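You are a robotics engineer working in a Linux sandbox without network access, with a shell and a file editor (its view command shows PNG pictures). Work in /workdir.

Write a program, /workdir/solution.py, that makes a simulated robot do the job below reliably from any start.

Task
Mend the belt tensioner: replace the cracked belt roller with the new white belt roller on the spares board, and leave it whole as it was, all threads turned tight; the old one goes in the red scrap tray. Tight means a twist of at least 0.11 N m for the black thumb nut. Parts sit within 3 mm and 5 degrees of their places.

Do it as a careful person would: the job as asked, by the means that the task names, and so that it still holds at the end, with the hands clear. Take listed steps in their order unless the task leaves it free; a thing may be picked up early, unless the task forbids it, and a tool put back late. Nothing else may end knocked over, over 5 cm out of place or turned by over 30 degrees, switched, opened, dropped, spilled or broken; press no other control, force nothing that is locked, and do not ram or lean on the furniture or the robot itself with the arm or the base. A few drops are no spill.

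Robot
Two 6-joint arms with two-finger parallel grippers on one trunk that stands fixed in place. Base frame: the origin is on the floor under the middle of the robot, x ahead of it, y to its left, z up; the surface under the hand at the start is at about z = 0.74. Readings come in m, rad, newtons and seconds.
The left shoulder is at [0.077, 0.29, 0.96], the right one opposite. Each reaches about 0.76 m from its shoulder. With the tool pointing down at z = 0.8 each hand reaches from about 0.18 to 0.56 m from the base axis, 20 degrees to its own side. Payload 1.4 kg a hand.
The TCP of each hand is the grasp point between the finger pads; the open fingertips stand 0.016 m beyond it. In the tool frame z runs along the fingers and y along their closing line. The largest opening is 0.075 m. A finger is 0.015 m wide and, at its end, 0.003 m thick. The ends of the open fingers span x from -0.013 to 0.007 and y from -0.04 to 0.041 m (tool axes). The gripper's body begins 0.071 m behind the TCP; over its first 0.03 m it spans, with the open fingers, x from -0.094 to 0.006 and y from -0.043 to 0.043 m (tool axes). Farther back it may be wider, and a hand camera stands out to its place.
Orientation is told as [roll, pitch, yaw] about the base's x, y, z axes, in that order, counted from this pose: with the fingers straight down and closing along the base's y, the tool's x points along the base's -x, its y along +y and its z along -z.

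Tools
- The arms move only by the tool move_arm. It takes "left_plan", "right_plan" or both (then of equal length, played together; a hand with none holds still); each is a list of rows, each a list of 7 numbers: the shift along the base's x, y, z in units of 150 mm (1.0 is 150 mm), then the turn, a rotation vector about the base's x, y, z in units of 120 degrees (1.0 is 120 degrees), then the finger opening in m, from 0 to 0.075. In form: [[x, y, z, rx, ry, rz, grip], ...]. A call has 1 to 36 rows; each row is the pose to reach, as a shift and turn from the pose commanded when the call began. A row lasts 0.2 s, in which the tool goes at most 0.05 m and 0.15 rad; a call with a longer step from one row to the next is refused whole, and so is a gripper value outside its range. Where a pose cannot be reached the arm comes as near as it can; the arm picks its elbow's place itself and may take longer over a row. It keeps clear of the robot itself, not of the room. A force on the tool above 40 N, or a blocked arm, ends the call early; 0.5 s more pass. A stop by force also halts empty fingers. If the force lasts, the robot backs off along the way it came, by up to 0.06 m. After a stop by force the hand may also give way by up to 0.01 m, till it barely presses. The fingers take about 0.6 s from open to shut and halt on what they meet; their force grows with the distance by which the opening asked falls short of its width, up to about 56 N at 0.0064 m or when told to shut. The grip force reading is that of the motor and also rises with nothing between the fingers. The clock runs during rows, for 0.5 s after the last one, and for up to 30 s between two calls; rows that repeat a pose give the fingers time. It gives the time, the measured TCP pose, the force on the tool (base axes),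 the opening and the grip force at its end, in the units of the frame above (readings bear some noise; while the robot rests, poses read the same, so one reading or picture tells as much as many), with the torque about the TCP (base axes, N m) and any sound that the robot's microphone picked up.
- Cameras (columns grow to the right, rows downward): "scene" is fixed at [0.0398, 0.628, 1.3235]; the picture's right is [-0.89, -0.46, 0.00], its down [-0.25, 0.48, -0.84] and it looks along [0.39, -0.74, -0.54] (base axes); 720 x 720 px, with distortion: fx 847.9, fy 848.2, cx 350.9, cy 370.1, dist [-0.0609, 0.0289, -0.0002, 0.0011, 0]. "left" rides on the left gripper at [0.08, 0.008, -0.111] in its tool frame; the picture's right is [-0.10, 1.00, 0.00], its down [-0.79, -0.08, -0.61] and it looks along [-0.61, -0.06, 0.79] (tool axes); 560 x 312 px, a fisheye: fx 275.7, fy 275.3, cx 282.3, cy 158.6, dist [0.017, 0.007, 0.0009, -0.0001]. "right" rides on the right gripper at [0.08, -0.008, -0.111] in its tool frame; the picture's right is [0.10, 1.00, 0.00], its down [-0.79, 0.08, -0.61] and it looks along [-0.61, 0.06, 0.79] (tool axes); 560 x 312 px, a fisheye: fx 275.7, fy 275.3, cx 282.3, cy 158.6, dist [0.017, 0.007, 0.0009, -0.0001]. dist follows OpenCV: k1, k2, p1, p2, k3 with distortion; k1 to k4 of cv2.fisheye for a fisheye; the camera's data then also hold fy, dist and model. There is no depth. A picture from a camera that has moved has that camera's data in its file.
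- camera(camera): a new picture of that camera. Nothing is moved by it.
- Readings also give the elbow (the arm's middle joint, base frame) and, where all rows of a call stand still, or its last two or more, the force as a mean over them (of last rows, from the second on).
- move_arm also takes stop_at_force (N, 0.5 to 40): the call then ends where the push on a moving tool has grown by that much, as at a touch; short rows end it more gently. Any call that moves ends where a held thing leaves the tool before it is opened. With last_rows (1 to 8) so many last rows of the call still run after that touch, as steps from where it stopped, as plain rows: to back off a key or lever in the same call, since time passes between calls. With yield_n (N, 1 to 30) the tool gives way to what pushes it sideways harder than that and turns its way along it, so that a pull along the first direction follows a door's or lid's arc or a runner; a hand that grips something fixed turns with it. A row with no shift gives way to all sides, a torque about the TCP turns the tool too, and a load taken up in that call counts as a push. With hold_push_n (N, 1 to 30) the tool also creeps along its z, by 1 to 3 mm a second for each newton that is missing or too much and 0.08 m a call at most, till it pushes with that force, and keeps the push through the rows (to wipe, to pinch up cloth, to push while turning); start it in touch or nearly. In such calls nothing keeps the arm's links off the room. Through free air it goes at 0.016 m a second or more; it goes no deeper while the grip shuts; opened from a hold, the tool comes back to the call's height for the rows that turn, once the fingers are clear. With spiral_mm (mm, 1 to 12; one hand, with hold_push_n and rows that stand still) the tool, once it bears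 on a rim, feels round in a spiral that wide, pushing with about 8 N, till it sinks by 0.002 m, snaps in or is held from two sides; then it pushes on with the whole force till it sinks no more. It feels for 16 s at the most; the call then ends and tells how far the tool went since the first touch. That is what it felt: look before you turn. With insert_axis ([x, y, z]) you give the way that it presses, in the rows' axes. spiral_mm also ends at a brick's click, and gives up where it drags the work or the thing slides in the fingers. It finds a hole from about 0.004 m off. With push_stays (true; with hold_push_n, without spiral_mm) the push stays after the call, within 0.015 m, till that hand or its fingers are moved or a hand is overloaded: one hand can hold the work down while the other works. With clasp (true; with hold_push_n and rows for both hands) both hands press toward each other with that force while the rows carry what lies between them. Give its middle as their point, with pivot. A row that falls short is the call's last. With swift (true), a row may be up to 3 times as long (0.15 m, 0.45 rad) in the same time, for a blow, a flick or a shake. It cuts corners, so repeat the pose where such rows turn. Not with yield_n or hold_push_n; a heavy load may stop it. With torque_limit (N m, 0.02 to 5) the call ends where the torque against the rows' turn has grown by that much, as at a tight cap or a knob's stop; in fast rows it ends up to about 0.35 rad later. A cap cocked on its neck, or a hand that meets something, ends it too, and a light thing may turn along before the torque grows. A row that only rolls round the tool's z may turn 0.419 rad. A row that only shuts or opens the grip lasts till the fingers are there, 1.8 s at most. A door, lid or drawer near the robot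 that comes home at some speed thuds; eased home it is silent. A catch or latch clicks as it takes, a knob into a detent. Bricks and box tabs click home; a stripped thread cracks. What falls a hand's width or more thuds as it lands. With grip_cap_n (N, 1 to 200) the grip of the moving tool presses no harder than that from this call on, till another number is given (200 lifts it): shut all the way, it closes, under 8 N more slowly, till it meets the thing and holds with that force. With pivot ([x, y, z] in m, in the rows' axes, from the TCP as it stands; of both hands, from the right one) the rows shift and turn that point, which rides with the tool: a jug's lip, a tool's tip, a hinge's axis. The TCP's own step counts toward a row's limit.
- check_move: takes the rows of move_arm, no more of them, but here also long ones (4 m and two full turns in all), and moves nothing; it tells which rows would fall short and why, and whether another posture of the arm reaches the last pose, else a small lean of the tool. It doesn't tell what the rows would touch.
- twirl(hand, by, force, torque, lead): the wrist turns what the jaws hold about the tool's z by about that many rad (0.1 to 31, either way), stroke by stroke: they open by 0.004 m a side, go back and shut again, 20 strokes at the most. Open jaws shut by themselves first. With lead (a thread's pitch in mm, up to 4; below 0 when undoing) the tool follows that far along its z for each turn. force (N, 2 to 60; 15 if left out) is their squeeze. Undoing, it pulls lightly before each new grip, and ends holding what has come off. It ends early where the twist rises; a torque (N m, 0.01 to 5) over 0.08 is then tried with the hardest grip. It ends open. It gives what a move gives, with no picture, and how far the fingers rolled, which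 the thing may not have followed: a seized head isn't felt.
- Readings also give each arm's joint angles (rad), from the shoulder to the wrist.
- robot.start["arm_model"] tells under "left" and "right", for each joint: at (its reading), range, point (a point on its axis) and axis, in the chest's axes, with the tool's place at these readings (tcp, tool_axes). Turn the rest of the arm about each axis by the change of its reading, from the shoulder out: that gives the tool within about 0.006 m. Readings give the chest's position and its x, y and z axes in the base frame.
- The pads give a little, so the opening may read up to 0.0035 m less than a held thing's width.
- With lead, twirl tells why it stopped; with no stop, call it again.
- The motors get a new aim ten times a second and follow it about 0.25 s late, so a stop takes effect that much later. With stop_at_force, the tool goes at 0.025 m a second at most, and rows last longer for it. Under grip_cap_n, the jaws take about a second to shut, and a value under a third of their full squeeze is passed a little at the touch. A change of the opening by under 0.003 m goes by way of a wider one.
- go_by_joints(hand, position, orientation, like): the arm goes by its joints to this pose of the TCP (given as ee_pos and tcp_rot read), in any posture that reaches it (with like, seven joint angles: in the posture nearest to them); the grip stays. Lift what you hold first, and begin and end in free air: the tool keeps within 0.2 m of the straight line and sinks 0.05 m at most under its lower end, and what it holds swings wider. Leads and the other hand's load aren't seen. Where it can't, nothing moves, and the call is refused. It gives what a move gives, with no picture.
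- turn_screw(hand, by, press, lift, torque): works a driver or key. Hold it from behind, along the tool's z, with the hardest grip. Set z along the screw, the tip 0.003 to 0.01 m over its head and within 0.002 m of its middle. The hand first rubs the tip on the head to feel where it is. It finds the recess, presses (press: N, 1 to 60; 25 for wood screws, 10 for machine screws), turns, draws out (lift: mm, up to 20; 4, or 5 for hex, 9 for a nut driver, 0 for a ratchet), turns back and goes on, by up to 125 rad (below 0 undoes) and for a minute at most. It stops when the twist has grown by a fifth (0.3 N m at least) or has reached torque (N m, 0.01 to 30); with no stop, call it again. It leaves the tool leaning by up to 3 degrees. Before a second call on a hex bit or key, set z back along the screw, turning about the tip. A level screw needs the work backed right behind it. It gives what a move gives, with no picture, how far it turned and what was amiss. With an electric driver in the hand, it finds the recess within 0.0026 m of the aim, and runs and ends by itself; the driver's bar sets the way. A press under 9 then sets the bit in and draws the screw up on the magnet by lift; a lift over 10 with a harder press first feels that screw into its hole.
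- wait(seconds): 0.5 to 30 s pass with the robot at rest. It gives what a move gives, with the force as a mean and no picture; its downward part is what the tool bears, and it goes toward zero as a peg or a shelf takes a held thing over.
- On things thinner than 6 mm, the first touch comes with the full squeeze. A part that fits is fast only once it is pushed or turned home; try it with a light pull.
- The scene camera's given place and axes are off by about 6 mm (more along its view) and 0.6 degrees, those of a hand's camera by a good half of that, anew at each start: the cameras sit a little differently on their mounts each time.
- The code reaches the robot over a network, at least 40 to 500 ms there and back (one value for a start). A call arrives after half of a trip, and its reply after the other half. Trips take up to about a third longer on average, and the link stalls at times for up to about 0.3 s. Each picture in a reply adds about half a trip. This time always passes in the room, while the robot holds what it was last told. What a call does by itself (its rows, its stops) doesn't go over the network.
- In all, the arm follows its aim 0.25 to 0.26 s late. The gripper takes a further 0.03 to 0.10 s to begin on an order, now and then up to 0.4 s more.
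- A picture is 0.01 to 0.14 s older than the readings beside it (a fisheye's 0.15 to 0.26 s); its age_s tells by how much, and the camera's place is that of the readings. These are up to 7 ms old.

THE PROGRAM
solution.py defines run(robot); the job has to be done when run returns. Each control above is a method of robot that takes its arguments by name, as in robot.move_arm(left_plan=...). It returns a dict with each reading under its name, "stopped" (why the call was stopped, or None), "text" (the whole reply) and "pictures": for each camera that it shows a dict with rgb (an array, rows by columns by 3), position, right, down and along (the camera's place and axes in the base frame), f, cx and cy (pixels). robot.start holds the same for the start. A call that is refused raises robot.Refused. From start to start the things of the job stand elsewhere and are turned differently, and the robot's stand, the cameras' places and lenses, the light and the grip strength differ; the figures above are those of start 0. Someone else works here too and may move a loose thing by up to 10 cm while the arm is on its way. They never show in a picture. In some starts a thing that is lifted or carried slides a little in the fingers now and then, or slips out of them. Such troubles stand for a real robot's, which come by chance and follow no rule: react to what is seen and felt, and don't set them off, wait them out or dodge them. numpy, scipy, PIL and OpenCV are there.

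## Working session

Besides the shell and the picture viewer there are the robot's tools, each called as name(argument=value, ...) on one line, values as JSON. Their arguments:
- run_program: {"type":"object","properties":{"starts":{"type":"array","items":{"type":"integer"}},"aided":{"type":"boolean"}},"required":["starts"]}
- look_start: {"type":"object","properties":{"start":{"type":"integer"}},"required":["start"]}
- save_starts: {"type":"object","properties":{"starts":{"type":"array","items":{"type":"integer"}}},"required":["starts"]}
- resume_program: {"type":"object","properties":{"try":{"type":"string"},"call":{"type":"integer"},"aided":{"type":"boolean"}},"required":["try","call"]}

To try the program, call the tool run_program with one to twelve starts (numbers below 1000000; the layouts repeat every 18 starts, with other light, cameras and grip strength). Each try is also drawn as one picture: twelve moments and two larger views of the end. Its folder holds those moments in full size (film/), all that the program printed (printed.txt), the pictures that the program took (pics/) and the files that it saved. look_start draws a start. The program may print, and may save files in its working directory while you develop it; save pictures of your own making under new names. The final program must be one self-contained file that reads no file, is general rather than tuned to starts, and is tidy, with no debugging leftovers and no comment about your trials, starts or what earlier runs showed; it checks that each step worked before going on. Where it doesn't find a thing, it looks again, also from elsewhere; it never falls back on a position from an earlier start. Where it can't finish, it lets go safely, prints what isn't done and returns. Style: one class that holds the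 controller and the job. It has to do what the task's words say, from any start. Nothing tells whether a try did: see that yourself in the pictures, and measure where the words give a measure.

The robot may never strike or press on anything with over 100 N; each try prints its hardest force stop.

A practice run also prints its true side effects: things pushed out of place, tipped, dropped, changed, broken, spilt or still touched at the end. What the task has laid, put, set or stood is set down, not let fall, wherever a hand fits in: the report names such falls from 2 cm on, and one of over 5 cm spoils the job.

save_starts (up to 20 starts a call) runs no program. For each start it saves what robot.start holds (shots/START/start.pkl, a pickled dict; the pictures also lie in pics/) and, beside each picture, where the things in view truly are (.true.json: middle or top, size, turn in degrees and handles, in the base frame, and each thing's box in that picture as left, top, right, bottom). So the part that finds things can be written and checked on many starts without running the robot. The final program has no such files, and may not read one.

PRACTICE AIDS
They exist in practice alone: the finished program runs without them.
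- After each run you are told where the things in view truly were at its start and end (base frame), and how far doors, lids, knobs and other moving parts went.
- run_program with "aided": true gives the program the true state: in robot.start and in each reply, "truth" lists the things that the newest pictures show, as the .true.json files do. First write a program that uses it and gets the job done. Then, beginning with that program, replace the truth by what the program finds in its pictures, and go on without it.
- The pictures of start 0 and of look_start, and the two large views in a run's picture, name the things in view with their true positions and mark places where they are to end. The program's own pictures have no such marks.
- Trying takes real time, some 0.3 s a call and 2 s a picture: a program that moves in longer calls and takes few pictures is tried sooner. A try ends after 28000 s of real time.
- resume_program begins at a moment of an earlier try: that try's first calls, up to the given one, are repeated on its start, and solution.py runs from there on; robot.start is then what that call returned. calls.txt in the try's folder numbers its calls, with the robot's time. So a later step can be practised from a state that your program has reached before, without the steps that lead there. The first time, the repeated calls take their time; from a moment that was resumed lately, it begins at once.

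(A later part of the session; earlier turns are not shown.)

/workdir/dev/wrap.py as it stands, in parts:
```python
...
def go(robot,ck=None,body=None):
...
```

```bash
cd /workdir; sed -n 860,1295p dev/job.py
```

```text
            return False
        read = inv(self.correction(hand, shot.joints)) @ sight.pose

        def miss(change):
            return gap(self.correction(hand, shot.joints, change) @ read, self.tensioner(change),
                       PLATE.top * UP)

        step = gap(shot.read, hand.last_fix)
        way = min(1, norm(step[:3]) / 0.1 + norm(step[3:]))
        drift = np.zeros(40)
        drift[[0, 1, 3]] = np.square([0.0002, 0.0002, 0.002])
        drift[hand.terms][12:] = np.repeat([0.0005 ** 2 + way * 0.0015 ** 2, 0.001 ** 2 + way * 0.003 ** 2], 3)
        ray = np.r_[sight.pose[:3, 3] - view.pose[:3, 3], ORIGIN]
        noise = (inv(sight.information) * (2 + ((1 - sight.quality) / 0.05) ** 2)
                 + np.diag(np.repeat([0.0002, 0.002], 3) ** 2) + np.outer(ray, ray) * 0.004 ** 2)
        misses = miss(0)
        rates = np.transpose([miss(1e-5 * unit) - misses for unit in np.eye(40)]) / 1e-5
        for shove in (0, 1):
            drift[[0, 1, 3]] += shove * np.square([0.03, 0.03, 0.3])
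            doubt = self.doubt + np.diag(drift)
            weight = inv(rates @ doubt @ rates.T + noise)
            if misses @ weight @ misses < 40 and (not shove or sight.quality > 0.7 and sight.count > 90):
                gain = doubt @ rates.T @ weight
                change = -gain @ misses
                self.estimate += change - gain @ (miss(change) - misses - rates @ change)
                self.doubt, hand.last_fix = doubt - gain @ rates @ doubt, shot.read
                return True
        return False

    def look(self, hand):
        """A new view, after following the held part and the tensioner in it."""
        shot = self.shoot(hand)
        if hand.held:
            self.follow_grip(self.placed(shot), hand.held)
        fixed = self.fix(shot, 10)
        return altered(self.develop(shot), fixed=fixed)

    def look_at_post(self, hand):
        view = self.look(hand)
        if not view.fixed:
            raise Setback("the tensioner is not where it was")
        return view

    def follow_grip(self, view, part):
        """Find how the held part sits now; it can slide between the pads and pivot about them."""
        hand = view.hand
        sight = fit_thing(altered(view, pose=hand.mount), part, hand.grip,
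                          np.array([0.002, 0.0005, 0.001, 0.02, 0.1, 0.02]), 10)
        if sight.quality > 0.5:
            hand.grip = sight.pose

    def sight_loose(self, view, thing, pose, slide):
        """Fit a thing that lies about. One that is nearly level stands flat."""
        view = self.unobstructed(view, thing, pose)
        spread = spread_of(0.02, 0.005, 0.3) if thing in HOLDS else spread_of(0.02, 0.001, 0.02)
        sight = fit_thing(view, thing, pose, spread, slide)
        if slant(sight.pose) < 9 * DEG:
            level = frame(swivel(sight.pose[:3, 2], UP) @ sight.pose[:3, :3], sight.pose[:3, 3])
            sight = fit_thing(view, thing, level, spread_of(0.01, 0.002, 0.002))
        return sight

    def sight_on_post(self, view, part, heights):
        """The best fit of a part on the post, begun at these heights, and the height that it gives."""
        def sight_at(height):
            return fit_thing(view, part, self.on_post(height), spread_of(0.0005, 0.004, 0.01))

        sight = max(map(sight_at, heights), key=lambda sight: sight.quality)
        sight = sight_at(sight.pose[2, 3] - self.table)
        return sight, sight.pose[2, 3] - self.table

    def locate(self, view, thing, slide=0):
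        """Find a thing anew, near where it is thought to be."""
        if thing in self.stack:
            if not view.fixed:
                raise Setback("the tensioner is not where it was")
            if thing is not NUT:
                return
            sight, self.stack[NUT] = self.sight_on_post(view, NUT, [self.stack[NUT]])
        else:
            sight = self.sight_loose(view, thing, self.places[thing], slide)
            self.places[thing] = sight.pose
        if sight.quality < 0.55:
            raise Setback(f"the {thing.name} is not where it was")

    def best_sighting(self, views, thing, tolerance):
        """The place at which the views agree best that the thing is, if at least two of them do."""
        sightings = []
        for number, view in enumerate(views):
            for pose in candidates(view, thing, self.table):
                if thing is TENSIONER:
                    sights = [fit_thing(view, thing, pose @ frame(turn(spin * UP)),
                                        spread_of(0.02, 0.02, 0.1), 12) for spin in (0, np.pi)]
                else:
                    sights = [self.sight_loose(view, thing, pose, 8)]
                sightings += [(number, sight) for sight in sights if sight.quality > 0.65 and sight.count > 40]
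        best, most = None, 0
        for seen_in, sight in sightings:
            votes = {}
            for number, other in sightings:
                step = gap(other.pose, sight.pose)
                if norm(step[:3]) < tolerance and (thing is not TENSIONER or abs(step[5]) < 0.3):
                    votes[number] = max(votes.get(number, 0), other.quality ** 4)
            score = sum(votes.values()) + sight.quality - norm(gap(views[seen_in].pose, sight.pose)[:3])
            if len(votes) > 1 and score > most:
                best, most = sight.pose, score
        return best

    def survey(self, attempt):
        """Look over the whole table with both hands, from new places each time, and find everything."""
        shots, nudge = [], turn(attempt * 140 * DEG * UP) @ [0.03 if attempt else 0, 0, 0]
        for hand in self.hands:
            for x, y, *rest in LOOKOUTS:
                self.travel(hand, self.station(hand, x + nudge[0], y + nudge[1], *rest), FULLY_OPEN)
                shots.append(self.shoot(hand))
            if hand.mount is None:
                self.calibrate(hand, shots[-len(LOOKOUTS):])
        self.places, self.stack = {}, {}
        pose = self.best_sighting([self.develop(shot) for shot in shots], TENSIONER, 0.04)
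        if pose is None:
            raise Setback("the tensioner was not found")
        heading = np.arctan2(pose[1, 0], pose[0, 0])
        if self.heading_known and np.cos(heading - self.estimate[3]) < 0:
            heading += np.pi
        self.estimate[[0, 1, 3]] = *pose[:2, 3], heading
        self.doubt[[0, 1, 3], [0, 1, 3]] += np.square([0.05, 0.05, 0.3])
        for shot in shots:
            self.fix(shot, 25)
        views = [self.develop(shot) for shot in shots]
        bare, shown = np.sum([bare_cells(view, self.table) for view in views], axis=0)
        self.bare = bare > 0.4 * shown
        views = [blinded(view, hulls_of(TENSIONER.solids[2:], self.tensioner())) for view in views]
        self.inspect_post()
        for thing in (TRAY, BOARD, NEW_ROLLER, OLD_ROLLER, NUT):
            pose = None if thing in self.stack else self.best_sighting(views, thing, 0.03)
            if pose is not None:
                self.places[thing] = pose
        clutter = ~self.bare & (self.room() > 0.03) & (MAP_X > self.estimate[0])
        clutter = binary_opening(clutter, iterations=5)
        self.clearance = (distance_transform_edt(~clutter) - distance_transform_edt(clutter)) * CELL

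    def view_post(self):
        """Go to look at the post from close by."""
        pose = self.on_post(0.075)
        grips = [frame(origin=0.04 * UP) @ grip_on(NUT, lean) for lean in LEANS]
        _, hand, grip = min(((self.cost(hand, NUT, pose, grip, 0), hand, grip)
                             for hand in self.hands for grip in grips), key=lambda plan: plan[0])
        self.travel(hand, self.facing(hand, pose, 0) @ inv(grip), FULLY_OPEN)
        return self.look_at_post(hand)

    def inspect_post(self):
        """Find which parts are on the post, and how high they sit."""
        view = self.view_post()
        if not self.heading_known:
            browns = [share_of(view, OLD_ROLLER, self.tensioner() @ frame(origin=[x, 0, ROLLER_SEAT]))
                      for x in (POST_X, -POST_X)]
            self.heading_known = True
            if browns[1] > browns[0]:
                self.estimate[3] += np.pi
                view = self.view_post()
        self.stack = {}
        nut, height = self.sight_on_post(view, NUT, np.linspace(NUT_SEAT, STUD_TOP, 3))
        if nut.quality > 0.65:
            self.stack[NUT] = height
            view = blinded(view, hulls_of(NUT.solids, nut.pose), 1)
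        spool, height = self.sight_on_post(view, NEW_ROLLER, np.linspace(ROLLER_SEAT, NUT_SEAT, 4))
        if spool.quality > 0.55:
            roller = max((OLD_ROLLER, NEW_ROLLER), key=lambda roller: share_of(view, roller, spool.pose))
            self.stack[roller] = ROLLER_SEAT if height < ROLLER_SEAT + 0.003 or NUT in self.stack else height

    # ------------------------------------------------------------ handling

    def approach(self, hand, part, grip, swing):
        """Bring the open fingers down round the part, looking at it on the way."""
        def around(height):
            return self.facing(hand, self.pose_of(part), swing) @ frame(origin=height * UP) @ inv(grip)

        self.travel(hand, self.hover(around(0)), HOLDS[part].opening)
        self.locate(self.look(hand), part, 30)
        for height in (0.03, 0.018, 0):
            self.glide(hand, around(height))
            before = self.pose_of(part)
            self.locate(self.look(hand), part)
            if norm(gap(self.pose_of(part), before)[:2]) > 0.006:
                raise Setback(f"the {part.name} has moved")

    def lift(self, hand, part):
        """Draw the part in the fingers straight up, clear of whatever it stood on."""
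        hand.held, axis = part, (self.tool(hand) @ hand.grip)[:3, 2]
        rise = STUD_TOP + 0.012 - self.held_height(hand) if part in self.stack else 0.02
        self.stack.pop(part, None)
        self.places.pop(part, None)
        self.glide(hand, frame(origin=rise * axis) @ self.tool(hand))
        self.look(hand)

    def pick(self, part, hand, grip, swing):
        self.approach(hand, part, grip, swing)
        self.clamp(hand, part)
        self.lift(hand, part)

    def fetch(self, part, goal):
        """Pick the part up with a hand that can take it to the goal, by way of the table if need be."""
        for _ in range(2):
            plan = self.plan_carry(part, goal)
            if plan:
                self.pick(part, *plan)
                return plan[0]
            plan = self.plan_carry(part, self.pose_of(part))
            if not plan:
                break
            self.pick(part, *plan)
            self.set_aside(plan[0])
        raise Setback(f"the {part.name} is out of reach")

    def carrying(self, hand, pose, swing):
        """The tool's pose that has the held part at this pose."""
        return self.facing(hand, pose, swing) @ inv(hand.grip)

    def swing_for(self, hand, pose):
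        cost, swing = self.best_swing(hand, hand.held, pose, hand.grip)
        if cost == np.inf:
            raise Setback(f"the {hand.held.name} cannot be put down as it is held")
        return swing

    def withdraw(self, hand):
        self.move(hand, [raised(self.tool(hand), 0.035)], pace=0.01)

    def put_down(self, hand, spot, swing):
        """Lower the held part till it stands at the spot, let go and see it there."""
        part = hand.held
        self.glide(hand, self.carrying(hand, raised(spot, 0.02), swing))
        self.look(hand)
        self.glide(hand, self.carrying(hand, raised(spot, 0.005), swing))
        self.press(hand, 6, 3)
        if abs(self.held_height(hand) + self.table - spot[2, 3]) > 0.008:
            raise Setback(f"the {part.name} does not stand where it is put")
        self.places[part] = frame(origin=[*(self.tool(hand) @ hand.grip)[:2, 3], spot[2, 3]])
        self.release(hand, part)
        self.withdraw(hand)
        self.locate(self.look(hand), part, 10)

    def set_aside(self, hand):
        """Stand the held part on a place that is seen to be bare."""
        for _ in range(4):
            spot = self.free_spot(hand, hand.held, hand.grip)
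            swing = self.swing_for(hand, spot)
            self.travel(hand, self.hover(self.carrying(hand, spot, swing)))
            view = self.look(hand)
            bare, shown = bare_cells(self.unobstructed(view, hand.held, spot), self.table, SHADE)
            near = shown & (norm(MAP - spot[:2, 3], axis=2) < 0.03)
            if (near & ~bare).sum() < 0.2 * near.sum() + 1:
                self.put_down(hand, spot, swing)
                return
            self.bare &= ~near
        raise Setback(f"there is no room to put the {hand.held.name} down")

    def slip_over_stud(self, hand, swing, rim):
        """Lower the held part over the stud until its hole has passed the rim at this height."""
        def over_stud(height):
            return self.carrying(hand, self.on_post(STUD_TOP + height), swing)

        self.travel(hand, over_stud(0.035))
        for width in (3, 3, 4, 4, 5, 6):
            for height in (0.02, 0.01, 0.003):
                self.look_at_post(hand)
                self.glide(hand, over_stud(height))
            self.look_at_post(hand)
            for rows, options in ((10, {}), (3, {"spiral_mm": width})):
                if norm(gap(self.tool(hand) @ hand.grip, self.on_post(0))[:2]) > width / 1000:
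                    break
                self.press(hand, rows, 4, **options)
                self.look_at_post(hand)
                if self.held_height(hand) < rim - 0.0017:
                    return
            self.move(hand, [raised(self.tool(hand), STUD_TOP + 0.035 - self.held_height(hand))], pace=0.006)
        raise Setback(f"the {hand.held.name} does not go onto the post")

    def stroke(self, hand, grip, start, end, rise=0, **options):
        """Swing the hand round the nut, following its thread."""
        swings = np.linspace(start, end, int(abs(end - start) / (6.5 * DEG)) + 2)[1:]
        if hand.opening == 0:
            heights = self.stack[NUT] + (swings - start) / (2 * np.pi) * PITCH
        else:
            heights = np.full(len(swings), self.stack[NUT])
        self.stack[NUT] = max(heights[-1], NUT_SEAT)
        return self.move(hand, [self.facing(hand, self.on_post(height + rise), swing) @ inv(grip)
                                for height, swing in zip(heights, swings)], **options)

    def regrip(self, hand, grip, start, end, force=None):
        """Let go of the nut, swing back, see how high it is and grip it again."""
        self.release(hand, NUT)
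        self.stroke(hand, grip, start, end)
        self.locate(self.look(hand), NUT)
        self.clamp(hand, NUT, force)

    # ------------------------------------------------------------ the job

    def remove_nut(self):
        hand, grip, first, last = self.plan_strokes(self.hands, [grip_on(NUT, lean) for lean in LEANS])
        self.approach(hand, NUT, grip, first)
        self.clamp(hand, NUT, LOOSENING_GRIP)
        self.tight = False
        turns_left = (NUT_SEAT + THREAD_LENGTH - self.stack[NUT]) / PITCH
        while turns_left > -3:
            self.stroke(hand, grip, first, last, rest=0)
            turns_left -= (last - first) / (2 * np.pi)
            if turns_left < 0 and self.comes_off(hand):
                self.lift(hand, NUT)
                self.set_aside(hand)
                return
            self.regrip(hand, grip, last, first)
        raise Setback("the thumb nut does not come off")

    def comes_off(self, hand):
        """Pull lightly at the nut and see whether it rises above its thread."""
        self.press(hand, 8, -3)
        view = self.placed(self.shoot(hand))
        self.follow_grip(view, NUT)
        base = self.sight_tensioner(view, 10)
        nut = inv(base.pose if base.quality > 0.6 else self.tensioner()) @ view.tool @ hand.grip
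        return nut[2, 3] > NUT_SEAT + THREAD_LENGTH + 0.0018

    def scrap_old_roller(self):
        def floor():
            return frame(origin=carry(self.places[TRAY], TRAY_FLOOR * UP))

        hand = self.fetch(OLD_ROLLER, floor())
        swing = self.swing_for(hand, floor())
        self.travel(hand, self.hover(self.carrying(hand, floor(), swing)))
        self.locate(self.look(hand), TRAY, 35)
        self.put_down(hand, floor(), swing)
        if not self.in_tray(OLD_ROLLER):
            raise Setback("the cracked roller is not in the tray")

    def fit_new_roller(self):
        seat = self.on_post(ROLLER_SEAT)
        hand = self.fetch(NEW_ROLLER, seat)
        self.slip_over_stud(hand, self.swing_for(hand, seat), NUT_SEAT)
        for force in (6, 8, 10):
            if self.held_height(hand) > ROLLER_SEAT + 0.004:
                self.press(hand, 12, force)
        self.release(hand, NEW_ROLLER)
        self.withdraw(hand)
        self.inspect_post()
        if self.stack.get(NEW_ROLLER) != ROLLER_SEAT:
            raise Setback("the white roller is not on its seat")

    def start_nut(self):
        """Put the nut on the stud and turn it into its thread."""
        hand = self.fetch(NUT, self.on_post(NUT_SEAT))
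        _, grip, last, first = self.plan_strokes([hand], [hand.grip])
        self.slip_over_stud(hand, first, STUD_TOP)
        self.stack[NUT] = self.held_height(hand)
        self.stroke(hand, hand.grip, first, last, rise=-0.003, rest=0)
        self.release(hand, NUT)
        self.withdraw(hand)
        self.inspect_post()
        if NUT not in self.stack:
            raise Setback("the thumb nut is not on the stud")

    def screw_nut_down(self):
        hand, grip, last, first = self.plan_strokes(self.hands, [grip_on(NUT, lean) for lean in LEANS])
        self.approach(hand, NUT, grip, first)
        self.clamp(hand, NUT)
        for _ in range(int(10 * 2 * np.pi / (first - last))):
            rise = -0.002 if self.stack[NUT] > NUT_SEAT + THREAD_LENGTH - PITCH else 0
            stopped = self.stroke(hand, grip, first, last, rise, rest=0, torque_limit=0.15)
            now = self.swing_of(hand, grip)
            self.regrip(hand, grip, now, first)
            if stopped and self.stack[NUT] < NUT_SEAT + 0.001 and self.tighten(hand, grip, first, last):
                self.release(hand, NUT)
                self.withdraw(hand)
                self.tight = True
                return
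        raise Setback("the thumb nut does not come tight")

    def swing_of(self, hand, grip):
        return gap(self.tool(hand) @ grip, self.facing(hand, self.on_post(0), 0))[5]

    def tighten(self, hand, grip, first, last):
        """Turn the seated nut on in small steps until it bears twice the twist that is asked."""
        self.stroke(hand, grip, first, first - 3 * DEG, rest=0)
        swings = np.arange(first - 3 * DEG, last, -4 * DEG)
        for start, end in zip(swings, swings[1:]):
            self.stroke(hand, grip, start, end, rest=0)
            if self.twist(hand) > 0.33:
                self.stroke(hand, grip, end, end - 4 * DEG, rest=0)
                return True
        self.regrip(hand, grip, swings[-1], first)
        return False

    def undone(self):
        """What is still to be done, in the order of the work."""
        fitted = self.stack.get(NEW_ROLLER) == ROLLER_SEAT
        steps = [(NUT in self.stack and not fitted, self.remove_nut, "take the thumb nut off"),
                 (not self.in_tray(OLD_ROLLER), self.scrap_old_roller, "put the cracked roller in the tray"),
                 (not fitted, self.fit_new_roller, "fit the white roller"),
                 (NUT not in self.stack, self.start_nut, "put the thumb nut back"),
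                 (not self.tight, self.screw_nut_down, "turn the thumb nut tight")]
        return [(step, words) for needed, step, words in steps if needed]

    def let_go(self):
        """Leave both hands open and empty, setting down whatever they still hold."""
        for hand in self.hands:
            if hand.held and self.holds(hand, hand.held):
                self.set_aside(hand)
            hand.held = None
            if hand.opening == 0:
                self.play(hand, [hand.command], self.width(hand) + 0.016)

    def work(self):
        """Survey the table and do what is left, until a survey shows that nothing is."""
        for attempt in range(ATTEMPTS):
            try:
                self.let_go()
                self.survey(attempt)
                if not self.undone():
                    break
                while self.undone():
                    for thing in (TRAY, *HOLDS):
                        if thing not in self.places and thing not in self.stack:
                            raise Setback(f"the {thing.name} was not found")
                    self.undone()[0][0]()
            except (Setback, self.robot.Refused) as trouble:
                print(f"Setback: {trouble}.")
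        try:
            self.let_go()
            for hand in self.hands:
                self.park(hand)
        except (Setback, self.robot.Refused) as trouble:
            print(f"The hands are not clear: {trouble}.")
        for _, words in self.undone():
            print(f"Not done: {words}.")


def run(robot):
    Mender(robot).work()
```

```bash
cd /workdir; cat > solution.py <<'E'
import sys; sys.path.insert(0,'/workdir/dev')
from wrap import *
job.ATTEMPTS=6
def run(robot): go(robot)
E
python3 -c "
for s in [2345,7001,100003,200002,300006,400011,500005,600013,700001,800011,900016,123458]: print(s,s%18,end=' | ')"; cp dev/job.py dev/job_v20.py; cat dev/sm.sh; df -h /workdir | tail -1; nproc; free -g
```

```text
2345 5 | 7001 17 | 100003 13 | 200002 4 | 300006 0 | 400011 15 | 500005 1 | 600013 1 | 700001 17 | 800011 1 | 900016 16 | 123458 14 | #!/bin/bash
# one line a start: steps, setbacks
for d in /workdir/runs/$1_start*; do echo -n "${d##*_}: "; grep -E "!!!|>>>|END|Trace|spiral_mm|< comes_off False|< tighten False" $d/log.txt | sed -E "s/^ *([0-9]+) +[0-9]+ +/\1 /; s/>>> //; s/\. [lr] 3 .*spiral_mm': ([0-9]).*(it sank|xxx).*/SP\1+/; s/\. [lr] 3 .*spiral_mm': ([0-9]).*/SP\1-/; s/< comes_off False/pull/; s/survey .*/survey/; s/Setback //; s/_[a-z_]+//; s/END real ([0-9]+).*/END \1/" | tr '\n' ';'; echo; done
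/dev/vda        252G  3.8G   78G   5% /
2
               total        used        free      shared  buff/cache   available
Mem:               3           0           3           0           0           3
Swap:              0           0           0
```

run_program(starts=[2345,7001,100003,200002,300006,400011,500005,600013,700001,800011,900016,123458], aided=true)

```text
start 2345: the program ran to its end; ended at 809 s after 353 calls; force stops 0; side effects: none; picture: runs/020_start2345/film.png
truly, at the start (base frame, m): tensioner base middle [0.46, 0.049, 0.776], turned -44.0 degrees; white belt roller middle [0.433, 0.075, 0.793], turned -44.0 degrees; white belt roller middle [0.485, -0.174, 0.759], turned 91.0 degrees; black thumb nut middle [0.433, 0.075, 0.812], turned -44.0 degrees; black thumb nut middle [0.488, 0.022, 0.812], turned -44.0 degrees; cracked belt roller middle [0.488, 0.022, 0.793], turned -44.0 degrees; red scrap tray top [0.471, 0.259, 0.744], turned 108.0 degrees; spares board middle [0.482, -0.135, 0.747], turned -126.0 degrees; red scrap tray middle [0.471, 0.259, 0.755], turned -72.0 degrees
truly, at the end (base frame, m): tensioner base middle [0.461, 0.048, 0.776], turned -44.0 degrees; white belt roller middle [0.433, 0.075, 0.793], turned -44.0 degrees; white belt roller middle [0.488, 0.022, 0.793], turned 139.0 degrees; black thumb nut middle [0.433, 0.074, 0.812], turned -44.0 degrees; black thumb nut middle [0.489, 0.022, 0.812], turned 38.0 degrees; cracked belt roller middle [0.471, 0.261, 0.754], turned -40.0 degrees; red scrap tray top [0.471, 0.259, 0.744], turned 108.0 degrees; red scrap tray middle [0.471, 0.259, 0.755], turned -72.0 degrees; spares board middle [0.482, -0.135, 0.747], turned -126.0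 degrees

start 7001: the program ran to its end; ended at 832 s after 357 calls; force stops 0; side effects: none; picture: runs/020_start7001/film.png
truly, at the start (base frame, m): tensioner base middle [0.37, -0.049, 0.776], turned -105.0 degrees; white belt roller middle [0.38, -0.012, 0.793], turned -105.0 degrees; white belt roller middle [0.343, -0.256, 0.759], turned 21.0 degrees; black thumb nut middle [0.38, -0.012, 0.812], turned -105.0 degrees; black thumb nut middle [0.361, -0.086, 0.812], turned -105.0 degrees; cracked belt roller middle [0.361, -0.086, 0.793], turned -105.0 degrees; red scrap tray top [0.301, 0.155, 0.744], turned 68.0 degrees; red scrap tray middle [0.301, 0.155, 0.755], turned -112.0 degrees; spares board middle [0.38, -0.247, 0.747], turned -94.0 degrees; belt tensioner leaflet middle [0.611, -0.126, 0.873], turned -101.0 degrees
truly, at the end (base frame, m): tensioner base middle [0.369, -0.049, 0.776], turned -106.0 degrees; white belt roller middle [0.38, -0.012, 0.793], turned -106.0 degrees; white belt roller middle [0.359, -0.085, 0.793], turned 8.0 degrees; black thumb nut middle [0.38, -0.012, 0.812], turned -106.0 degrees; black thumb nut middle [0.359, -0.085, 0.812], turned -62.0 degrees; cracked belt roller middle [0.304, 0.155, 0.754], turned -82.0 degrees; red scrap tray top [0.301, 0.155, 0.744], turned 68.0 degrees; spares board middle [0.38, -0.247, 0.747], turned -94.0 degrees; red scrap tray middle [0.301, 0.155, 0.755], turned -112.0 degrees; orange t-shirt middle [0.553, 0.492, 0.788], its own corners (two of the hem, then the upper outer ends) [[0.647, 0.501, 0.748], [0.543, 0.473, 0.746], [0.634, 0.621, 0.756], [0.622, 0.433, 0.745]], the middle of its top edge [0.443, 0.525, 0.748], 12% lying open; belt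 tensioner leaflet middle [0.611, -0.126, 0.873], turned -101.0 degrees
Setback: the white roller is not where it was.

start 100003: the program ran to its end; ended at 830 s after 336 calls; force stops 0; side effects: none; picture: runs/020_start100003/film.png
truly, at the start (base frame, m): tensioner base middle [0.328, -0.009, 0.776], turned -82.0 degrees; white belt roller middle [0.322, 0.028, 0.793], turned -82.0 degrees; white belt roller middle [0.46, -0.055, 0.75], turned 59.0 degrees; black thumb nut middle [0.322, 0.028, 0.812], turned -82.0 degrees; black thumb nut middle [0.333, -0.047, 0.812], turned -82.0 degrees; cracked belt roller middle [0.333, -0.047, 0.793], turned -82.0 degrees; red scrap tray top [0.448, 0.171, 0.744], turned -83.0 degrees; spares board middle [0.366, -0.199, 0.747], turned -100.0 degrees; red scrap tray middle [0.448, 0.171, 0.755], turned 97.0 degrees; belt tensioner leaflet middle [0.704, 0.015, 0.873], turned -77.0 degrees
truly, at the end (base frame, m): tensioner base middle [0.326, -0.01, 0.776], turned -84.0 degrees; white belt roller middle [0.322, 0.028, 0.793], turned -84.0 degrees; white belt roller middle [0.33, -0.047, 0.793], turned 108.0 degrees; black thumb nut middle [0.322, 0.028, 0.812], turned -84.0 degrees; black thumb nut middle [0.329, -0.047, 0.812], turned -34.0 degrees; cracked belt roller middle [0.449, 0.171, 0.754], turned -10.0 degrees; red scrap tray top [0.448, 0.171, 0.744], turned -83.0 degrees; spares board middle [0.366, -0.199, 0.747], turned -100.0 degrees; red scrap tray middle [0.448, 0.171, 0.755], turned 97.0 degrees; orange t-shirt middle [0.603, 0.542, 0.788], its own corners (two of the hem, then the upper outer ends) [[0.697, 0.551, 0.748], [0.593, 0.523, 0.746], [0.684, 0.671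, 0.756], [0.672, 0.483, 0.745]], the middle of its top edge [0.493, 0.575, 0.748], 12% lying open

start 200002: the program ran to its end; ended at 832 s after 348 calls; force stops 0; side effects: none; picture: runs/020_start200002/film.png
truly, at the start (base frame, m): tensioner base middle [0.519, 0.056, 0.776], turned -104.0 degrees; white belt roller middle [0.529, 0.093, 0.793], turned -104.0 degrees; white belt roller middle [0.44, -0.206, 0.75], turned 158.0 degrees; black thumb nut middle [0.529, 0.093, 0.812], turned -104.0 degrees; black thumb nut middle [0.51, 0.02, 0.812], turned -104.0 degrees; cracked belt roller middle [0.51, 0.02, 0.793], turned -104.0 degrees; red scrap tray top [0.453, 0.263, 0.744], turned 66.0 degrees; spares board middle [0.458, -0.111, 0.747], turned -88.0 degrees; red scrap tray middle [0.453, 0.263, 0.755], turned -114.0 degrees
truly, at the end (base frame, m): tensioner base middle [0.52, 0.056, 0.776], turned -104.0 degrees; white belt roller middle [0.529, 0.093, 0.793], turned -104.0 degrees; white belt roller middle [0.51, 0.019, 0.793], turned -43.0 degrees; black thumb nut middle [0.529, 0.093, 0.812], turned -104.0 degrees; black thumb nut middle [0.511, 0.019, 0.812], turned -8.0 degrees; cracked belt roller middle [0.454, 0.264, 0.754], turned 41.0 degrees; red scrap tray top [0.454, 0.263, 0.744], turned 66.0 degrees; red scrap tray middle [0.454, 0.263, 0.755], turned -114.0 degrees; spares board middle [0.458, -0.111, 0.747], turned -88.0 degrees

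start 300006: the program ran to its end; ended at 1479 s after 610 calls; force stops 0; side effects: none; picture: runs/020_start300006/film.png
truly, at the start (base frame, m): tensioner base middle [0.386, -0.038, 0.776], turned -85.0 degrees; white belt roller middle [0.382, 0.0, 0.793], turned -85.0 degrees; white belt roller middle [0.495, -0.037, 0.75], turned -144.0 degrees; black thumb nut middle [0.382, 0.0, 0.812], turned -85.0 degrees; black thumb nut middle [0.389, -0.076, 0.812], turned -85.0 degrees; cracked belt roller middle [0.389, -0.076, 0.793], turned -85.0 degrees; red scrap tray top [0.434, 0.172, 0.744], turned 75.0 degrees; spares board middle [0.424, -0.258, 0.747], turned -105.0 degrees; red scrap tray middle [0.434, 0.172, 0.755], turned -105.0 degrees; belt tensioner leaflet middle [0.705, -0.039, 0.873], turned -88.0 degrees
truly, at the end (base frame, m): tensioner base middle [0.386, -0.039, 0.776], turned -85.0 degrees; white belt roller middle [0.383, -0.001, 0.793], turned -85.0 degrees; white belt roller middle [0.389, -0.077, 0.793], turned -140.0 degrees; black thumb nut middle [0.383, -0.001, 0.812], turned -85.0 degrees; black thumb nut middle [0.389, -0.076, 0.812], turned 134.0 degrees; cracked belt roller middle [0.436, 0.171, 0.754], turned -24.0 degrees; red scrap tray top [0.434, 0.172, 0.744], turned 75.0 degrees; spares board middle [0.424, -0.258, 0.747], turned -105.0 degrees; red scrap tray middle [0.434, 0.172, 0.755], turned -105.0 degrees; orange t-shirt middle [0.603, 0.492, 0.788], its own corners (two of the hem, then the upper outer ends) [[0.697, 0.501, 0.748], [0.593, 0.473, 0.746], [0.684, 0.621, 0.756], [0.672, 0.433, 0.745]], the middle of its top edge [0.493, 0.525, 0.748], 12% lying open
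Setback: the thumb nut is not where it was.

start 400011: the program ran to its end; ended at 836 s after 350 calls; force stops 0; side effects: none; picture: runs/020_start400011/film.png
truly, at the start (base frame, m): tensioner base middle [0.4, -0.039, 0.776], turned -80.0 degrees; white belt roller middle [0.393, -0.001, 0.793], turned -80.0 degrees; white belt roller middle [0.482, -0.205, 0.755], turned -131.0 degrees; black thumb nut middle [0.393, -0.001, 0.812], turned -80.0 degrees; black thumb nut middle [0.406, -0.076, 0.812], turned -80.0 degrees; cracked belt roller middle [0.406, -0.076, 0.793], turned -80.0 degrees; red scrap tray top [0.434, 0.16, 0.744], turned 110.0 degrees; spares board middle [0.415, -0.215, 0.747], turned -90.0 degrees; red scrap tray middle [0.434, 0.16, 0.755], turned -70.0 degrees; belt tensioner leaflet middle [0.663, -0.074, 0.873], turned -91.0 degrees
truly, at the end (base frame, m): tensioner base middle [0.403, -0.04, 0.776], turned -78.0 degrees; white belt roller middle [0.395, -0.003, 0.793], turned -78.0 degrees; white belt roller middle [0.411, -0.077, 0.793], turned -75.0 degrees; black thumb nut middle [0.395, -0.003, 0.812], turned -78.0 degrees; black thumb nut middle [0.411, -0.078, 0.812], turned 59.0 degrees; cracked belt roller middle [0.436, 0.162, 0.754], turned -10.0 degrees; red scrap tray top [0.434, 0.16, 0.744], turned 110.0 degrees; spares board middle [0.415, -0.215, 0.747], turned -90.0 degrees; red scrap tray middle [0.434, 0.16, 0.755], turned -70.0 degrees; orange t-shirt middle [0.603, 0.492, 0.788], its own corners (two of the hem, then the upper outer ends) [[0.697, 0.501, 0.748], [0.593, 0.473, 0.746], [0.684, 0.621, 0.756], [0.672, 0.433, 0.745]], the middle of its top edge [0.493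, 0.525, 0.748], 12% lying open

start 500005: the program ran to its end; ended at 909 s after 356 calls; force stops 0; side effects: none; picture: runs/020_start500005/film.png
truly, at the start (base frame, m): tensioner base middle [0.343, -0.093, 0.776], turned -80.0 degrees; white belt roller middle [0.336, -0.055, 0.793], turned -80.0 degrees; white belt roller middle [0.327, -0.386, 0.75], turned 12.0 degrees; black thumb nut middle [0.336, -0.055, 0.812], turned -80.0 degrees; black thumb nut middle [0.35, -0.13, 0.812], turned -80.0 degrees; cracked belt roller middle [0.35, -0.13, 0.793], turned -80.0 degrees; red scrap tray top [0.311, 0.115, 0.744], turned 101.0 degrees; red scrap tray middle [0.311, 0.115, 0.755], turned -79.0 degrees; spares board middle [0.335, -0.262, 0.747], turned -90.0 degrees; belt tensioner leaflet middle [0.622, -0.059, 0.873], turned -84.0 degrees
truly, at the end (base frame, m): tensioner base middle [0.345, -0.093, 0.776], turned -79.0 degrees; white belt roller middle [0.338, -0.056, 0.793], turned -79.0 degrees; white belt roller middle [0.352, -0.131, 0.793], turned 41.0 degrees; black thumb nut middle [0.337, -0.056, 0.812], turned -79.0 degrees; black thumb nut middle [0.352, -0.131, 0.812], turned 64.0 degrees; cracked belt roller middle [0.31, 0.114, 0.754], turned -9.0 degrees; red scrap tray top [0.311, 0.115, 0.744], turned 101.0 degrees; spares board middle [0.335, -0.262, 0.747], turned -90.0 degrees; orange t-shirt middle [0.553, 0.442, 0.788], its own corners (two of the hem, then the upper outer ends) [[0.647, 0.451, 0.748], [0.543, 0.423, 0.746], [0.634, 0.571, 0.756], [0.622, 0.383, 0.745]], the middle of its top edge [0.443, 0.475, 0.748], 12% lying open; red scrap tray middle [0.311, 0.115, 0.755], turned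 -79.0 degrees; white laundry basket middle [0.655, 0.465, 0.782], turned -90.0 degrees
Setback: the right arm was stopped.

start 600013: the program ran to its end; ended at 974 s after 389 calls; force stops 0; side effects: none; picture: runs/020_start600013/film.png
truly, at the start (base frame, m): tensioner base middle [0.343, -0.093, 0.776], turned -80.0 degrees; white belt roller middle [0.336, -0.055, 0.793], turned -80.0 degrees; white belt roller middle [0.327, -0.386, 0.75], turned 12.0 degrees; black thumb nut middle [0.336, -0.055, 0.812], turned -80.0 degrees; black thumb nut middle [0.35, -0.13, 0.812], turned -80.0 degrees; cracked belt roller middle [0.35, -0.13, 0.793], turned -80.0 degrees; red scrap tray top [0.311, 0.115, 0.744], turned 101.0 degrees; spares board middle [0.335, -0.262, 0.747], turned -90.0 degrees; red scrap tray middle [0.311, 0.115, 0.755], turned -79.0 degrees; belt tensioner leaflet middle [0.622, -0.059, 0.873], turned -84.0 degrees
truly, at the end (base frame, m): tensioner base middle [0.345, -0.094, 0.776], turned -79.0 degrees; white belt roller middle [0.338, -0.057, 0.793], turned -79.0 degrees; white belt roller middle [0.353, -0.131, 0.793], turned 22.0 degrees; black thumb nut middle [0.338, -0.057, 0.812], turned -79.0 degrees; black thumb nut middle [0.353, -0.131, 0.812], turned -39.0 degrees; cracked belt roller middle [0.311, 0.115, 0.754], turned -10.0 degrees; red scrap tray top [0.311, 0.115, 0.744], turned 101.0 degrees; spares board middle [0.335, -0.262, 0.747], turned -90.0 degrees; orange t-shirt middle [0.553, 0.442, 0.788], its own corners (two of the hem, then the upper outer ends) [[0.647, 0.451, 0.748], [0.543, 0.423, 0.746], [0.634, 0.571, 0.756], [0.622, 0.383, 0.745]], the middle of its top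 edge [0.443, 0.475, 0.748], 12% lying open; red scrap tray middle [0.311, 0.115, 0.755], turned -79.0 degrees
Setback: the right arm was stopped.
Setback: the thumb nut is not where it was.

start 700001: the program ran to its end; ended at 935 s after 376 calls; force stops 0; side effects: none; picture: runs/020_start700001/film.png
truly, at the start (base frame, m): tensioner base middle [0.37, -0.049, 0.776], turned -105.0 degrees; white belt roller middle [0.38, -0.012, 0.793], turned -105.0 degrees; white belt roller middle [0.343, -0.256, 0.759], turned 21.0 degrees; black thumb nut middle [0.38, -0.012, 0.812], turned -105.0 degrees; black thumb nut middle [0.361, -0.086, 0.812], turned -105.0 degrees; cracked belt roller middle [0.361, -0.086, 0.793], turned -105.0 degrees; red scrap tray top [0.301, 0.155, 0.744], turned 68.0 degrees; red scrap tray middle [0.301, 0.155, 0.755], turned -112.0 degrees; spares board middle [0.38, -0.247, 0.747], turned -94.0 degrees; belt tensioner leaflet middle [0.611, -0.126, 0.873], turned -101.0 degrees
truly, at the end (base frame, m): tensioner base middle [0.37, -0.049, 0.776], turned -105.0 degrees; white belt roller middle [0.38, -0.013, 0.793], turned -105.0 degrees; white belt roller middle [0.36, -0.086, 0.793], turned 68.0 degrees; black thumb nut middle [0.38, -0.012, 0.812], turned -105.0 degrees; black thumb nut middle [0.36, -0.086, 0.812], turned -74.0 degrees; cracked belt roller middle [0.307, 0.154, 0.754], turned -72.0 degrees; red scrap tray top [0.301, 0.155, 0.744], turned 68.0 degrees; spares board middle [0.38, -0.247, 0.747], turned -94.0 degrees; red scrap tray middle [0.301, 0.155, 0.755], turned -112.0 degrees; orange t-shirt middle [0.553, 0.492, 0.788], its own corners (two of the hem, then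 the upper outer ends) [[0.647, 0.501, 0.748], [0.543, 0.473, 0.746], [0.634, 0.621, 0.756], [0.622, 0.433, 0.745]], the middle of its top edge [0.443, 0.525, 0.748], 12% lying open; belt tensioner leaflet middle [0.611, -0.126, 0.873], turned -101.0 degrees
Setback: the scrap tray is not where it was.

start 800011: the program ran to its end; ended at 877 s after 385 calls; force stops 0; side effects: none; picture: runs/020_start800011/film.png
truly, at the start (base frame, m): tensioner base middle [0.343, -0.093, 0.776], turned -80.0 degrees; white belt roller middle [0.336, -0.055, 0.793], turned -80.0 degrees; white belt roller middle [0.327, -0.386, 0.75], turned 12.0 degrees; black thumb nut middle [0.336, -0.055, 0.812], turned -80.0 degrees; black thumb nut middle [0.35, -0.13, 0.812], turned -80.0 degrees; cracked belt roller middle [0.35, -0.13, 0.793], turned -80.0 degrees; red scrap tray top [0.311, 0.115, 0.744], turned 101.0 degrees; spares board middle [0.335, -0.262, 0.747], turned -90.0 degrees; red scrap tray middle [0.311, 0.115, 0.755], turned -79.0 degrees; belt tensioner leaflet middle [0.622, -0.059, 0.873], turned -84.0 degrees
truly, at the end (base frame, m): tensioner base middle [0.344, -0.094, 0.776], turned -79.0 degrees; white belt roller middle [0.337, -0.056, 0.793], turned -79.0 degrees; white belt roller middle [0.351, -0.131, 0.793], turned 44.0 degrees; black thumb nut middle [0.337, -0.056, 0.812], turned -79.0 degrees; black thumb nut middle [0.351, -0.131, 0.812], turned 109.0 degrees; cracked belt roller middle [0.314, 0.113, 0.754], turned -8.0 degrees; red scrap tray top [0.311, 0.115, 0.744], turned 101.0 degrees; spares board middle [0.335, -0.262, 0.747], turned -90.0 degrees; orange t-shirt middle [0.553, 0.442, 0.788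], its own corners (two of the hem, then the upper outer ends) [[0.647, 0.451, 0.748], [0.543, 0.423, 0.746], [0.634, 0.571, 0.756], [0.622, 0.383, 0.745]], the middle of its top edge [0.443, 0.475, 0.748], 12% lying open; red scrap tray middle [0.311, 0.115, 0.755], turned -79.0 degrees
Setback: the right arm was stopped.
Setback: the thumb nut is not where it was.

start 900016: the program ran to its end; ended at 821 s after 334 calls; force stops 0; side effects: none; picture: runs/020_start900016/film.png
truly, at the start (base frame, m): tensioner base middle [0.389, 0.056, 0.776], turned -94.0 degrees; white belt roller middle [0.392, 0.094, 0.793], turned -94.0 degrees; white belt roller middle [0.483, 0.013, 0.75], turned 166.0 degrees; black thumb nut middle [0.392, 0.094, 0.812], turned -94.0 degrees; black thumb nut middle [0.387, 0.018, 0.812], turned -94.0 degrees; cracked belt roller middle [0.387, 0.018, 0.793], turned -94.0 degrees; red scrap tray top [0.455, 0.254, 0.744], turned 68.0 degrees; red scrap tray middle [0.455, 0.254, 0.755], turned -112.0 degrees; spares board middle [0.504, -0.162, 0.747], turned -60.0 degrees
truly, at the end (base frame, m): tensioner base middle [0.389, 0.056, 0.776], turned -94.0 degrees; white belt roller middle [0.392, 0.094, 0.793], turned -94.0 degrees; white belt roller middle [0.386, 0.018, 0.793], turned -166.0 degrees; black thumb nut middle [0.392, 0.094, 0.812], turned -94.0 degrees; black thumb nut middle [0.387, 0.018, 0.812], turned -102.0 degrees; cracked belt roller middle [0.456, 0.254, 0.754], turned -20.0 degrees; red scrap tray top [0.455, 0.254, 0.744], turned 68.0 degrees; red scrap tray middle [0.455, 0.254, 0.755], turned -112.0 degrees; spares board middle [0.504, -0.162, 0.747], turned -60.0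 degrees

start 123458: the program ran to its end; ended at 823 s after 340 calls; force stops 0; side effects: none; picture: runs/020_start123458/film.png
truly, at the start (base frame, m): tensioner base middle [0.47, 0.055, 0.776], turned -48.0 degrees; white belt roller middle [0.445, 0.083, 0.793], turned -48.0 degrees; white belt roller middle [0.38, -0.1, 0.75], turned -158.0 degrees; black thumb nut middle [0.445, 0.083, 0.812], turned -48.0 degrees; black thumb nut middle [0.496, 0.027, 0.812], turned -48.0 degrees; cracked belt roller middle [0.496, 0.027, 0.793], turned -48.0 degrees; red scrap tray top [0.478, 0.268, 0.744], turned 107.0 degrees; red scrap tray middle [0.478, 0.268, 0.755], turned -73.0 degrees; spares board middle [0.521, -0.113, 0.747], turned -93.0 degrees
truly, at the end (base frame, m): tensioner base middle [0.471, 0.055, 0.776], turned -47.0 degrees; white belt roller middle [0.445, 0.083, 0.793], turned -47.0 degrees; white belt roller middle [0.497, 0.026, 0.793], turned -75.0 degrees; black thumb nut middle [0.445, 0.083, 0.812], turned -47.0 degrees; black thumb nut middle [0.497, 0.027, 0.812], turned -30.0 degrees; cracked belt roller middle [0.48, 0.268, 0.754], turned -103.0 degrees; red scrap tray top [0.478, 0.268, 0.744], turned 107.0 degrees; red scrap tray middle [0.478, 0.268, 0.755], turned -73.0 degrees; spares board middle [0.521, -0.113, 0.747], turned -93.0 degrees
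```

```bash
cd /workdir; bash dev/sm.sh 020; for s in 500005 600013 800011; do echo == $s; grep -n -B8 -A1 "arm was stopped" runs/020_start$s/log.txt | cut -c1-260; done
```

```text
start100003: 0 survey;28 remove;133 scrap;155 fit;179 SP3-;185 start;212 screw;311 survey;336 END 835;
start123458: 0 survey;27 remove;132 scrap;153 fit;181 start;216 screw;315 survey;340 END 832;
start200002: 0 survey;25 remove;140 scrap;161 fit;185 SP3+;191 start;218 screw;323 survey;348 END 892;
start2345: 0 survey;27 remove;125 pull;145 scrap;166 fit;190 SP3+;196 start;223 screw;328 survey;353 END 835;
start300006: 0 survey;28 remove;138 scrap;160 fit;189 start;216 screw;311 survey;335 remove;433 !!! the thumb nut is not where it was;433 survey;457 start;480 SP3-;487 screw;585 survey;610 END 1423;
start400011: 0 survey;28 remove;138 scrap;160 fit;184 SP3-;203 start;230 screw;325 survey;350 END 813;
start500005: 0 survey;24 remove;134 scrap;155 fit;156 !!! the right arm was stopped;156 survey;180 fit;203 SP3-;209 start;236 screw;331 survey;356 END 891;
start600013: 0 survey;24 remove;134 scrap;155 fit;156 !!! the right arm was stopped;156 survey;180 fit;203 SP3-;209 start;213 !!! the thumb nut is not where it was;213 survey;237 start;264 screw;364 survey;389 END 982;
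start700001: 0 survey;24 remove;129 scrap;142 !!! the scrap tray is not where it was;152 survey;176 scrap;198 fit;227 start;254 screw;351 survey;376 END 918;
start7001: 0 survey;26 remove;131 scrap;153 fit;158 !!! the white roller is not where it was;158 survey;182 fit;210 start;237 screw;332 survey;357 END 847;
start800011: 0 survey;24 remove;129 scrap;150 fit;151 !!! the right arm was stopped;151 survey;175 fit;205 start;209 !!! the thumb nut is not where it was;209 survey;233 start;260 screw;360 survey;385 END 909;
start900016: 0 survey;27 remove;132 scrap;153 fit;183 start;212 screw;309 survey;334 END 795;
== 500005
215- 154    390   . r 7  at [-41.1 245.1  56.8] lag [-0.   0.2  4.3] F [0.8, 0.4, -3.1] Tz -0.04 w 55.7 0.0 
216- 155    390   fix False q 0.78/34 tool [0. 0. 0. 0. 0. 0.] base [0. 0. 0. 0.]
217- 155    390   locate cracked roller q 0.84/67 z 8.0 err [-2.4  2.   4. ] true rel post [-42.3 244.3   4. ] tilt 0/0
218- 155    390 >>> fit_new_roller
219- 155    390  > plan_carry white roller <[ 342.5 -133.   782.5] 0>
220- 155    390  < plan_carry [right <[ 2.   0.  23.7] 10> -0.873]
221- 155    390  > approach right white roller <[ 2.   0.  23.7] 10> -0.873
222- 156    394   . r 27  at [-43.4 163.2 115. ] lag [0. 0. 0.] F [4.4, 7.0, -0.4] Tz -0.04 w 55.7 0.1  right hand out of reach, approached as far as the arm can: row 6 (row 6: joint 6 at its end (1 is at the shoulder); short by 0.016 m and 0.087 rad)
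223: 156    394   !!! Setback the right arm was stopped
224- 156    394 > let_go
== 600013
215- 154    385   . r 7  at [-37.9 246.2  54.1] lag [ 0.4 -0.9  4.1] F [0.9, 0.1, -2.8] Tz 0.01 w 55.8 0.1 
216- 155    385   fix False q 0.84/30 tool [0. 0. 0. 0. 0. 0.] base [0. 0. 0. 0.]
217- 155    385   locate cracked roller q 0.88/66 z 7.7 err [-0.9  2.3  3.7] true rel post [-39.6 245.4   4. ] tilt 0/0
218- 155    385 >>> fit_new_roller
219- 155    385  > plan_carry white roller <[ 343.2 -132.5  783.1] 0>
220- 155    385  < plan_carry [right <[ 2.   0.  23.7] 10> -0.873]
221- 155    385  > approach right white roller <[ 2.   0.  23.7] 10> -0.873
222- 156    389   . r 28  at [-42.1 160.6 114.4] lag [0. 0. 0.] F [4.0, 6.7, -0.6] Tz -0.05 w 55.8 0.2  right hand out of reach, approached as far as the arm can: row 7 (row 7: joint 6 at its end (1 is at the shoulder); short by 0.014 m and 0.07 rad)
223: 156    389   !!! Setback the right arm was stopped
224- 156    389 > let_go
== 800011
209- 149    344   . r 7  at [-34.3 242.8  56.1] lag [-1.   0.3  4.5] F [0.7, 0.9, -3.6] Tz -0.02 w 55.6 0.0 
210- 150    344   fix False q 0.84/30 tool [0. 0. 0. 0. 0. 0.] base [0. 0. 0. 0.]
211- 150    344   locate cracked roller q 0.84/66 z 8.1 err [-2.7  0.7  4.1] true rel post [-37.3 243.3   4. ] tilt 0/0
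212- 150    344 >>> fit_new_roller
213- 150    344  > plan_carry white roller <[ 342.  -133.5  783.2] 0>
214- 150    344  < plan_carry [right <[ 2.   0.  23.7] 10> -0.873]
215- 150    344  > approach right white roller <[ 2.   0.  23.7] 10> -0.873
216- 151    347   . r 27  at [-37.7 158.4 114.6] lag [0. 0. 0.] F [3.7, 6.2, -0.8] Tz -0.09 w 55.6 0.1  right hand out of reach, approached as far as the arm can: row 6 (row 6: joint 6 at its end (1 is at the shoulder); short by 0.013 m and 0.07 rad)
217: 151    347   !!! Setback the right arm was stopped
218- 151    347 > let_go
```

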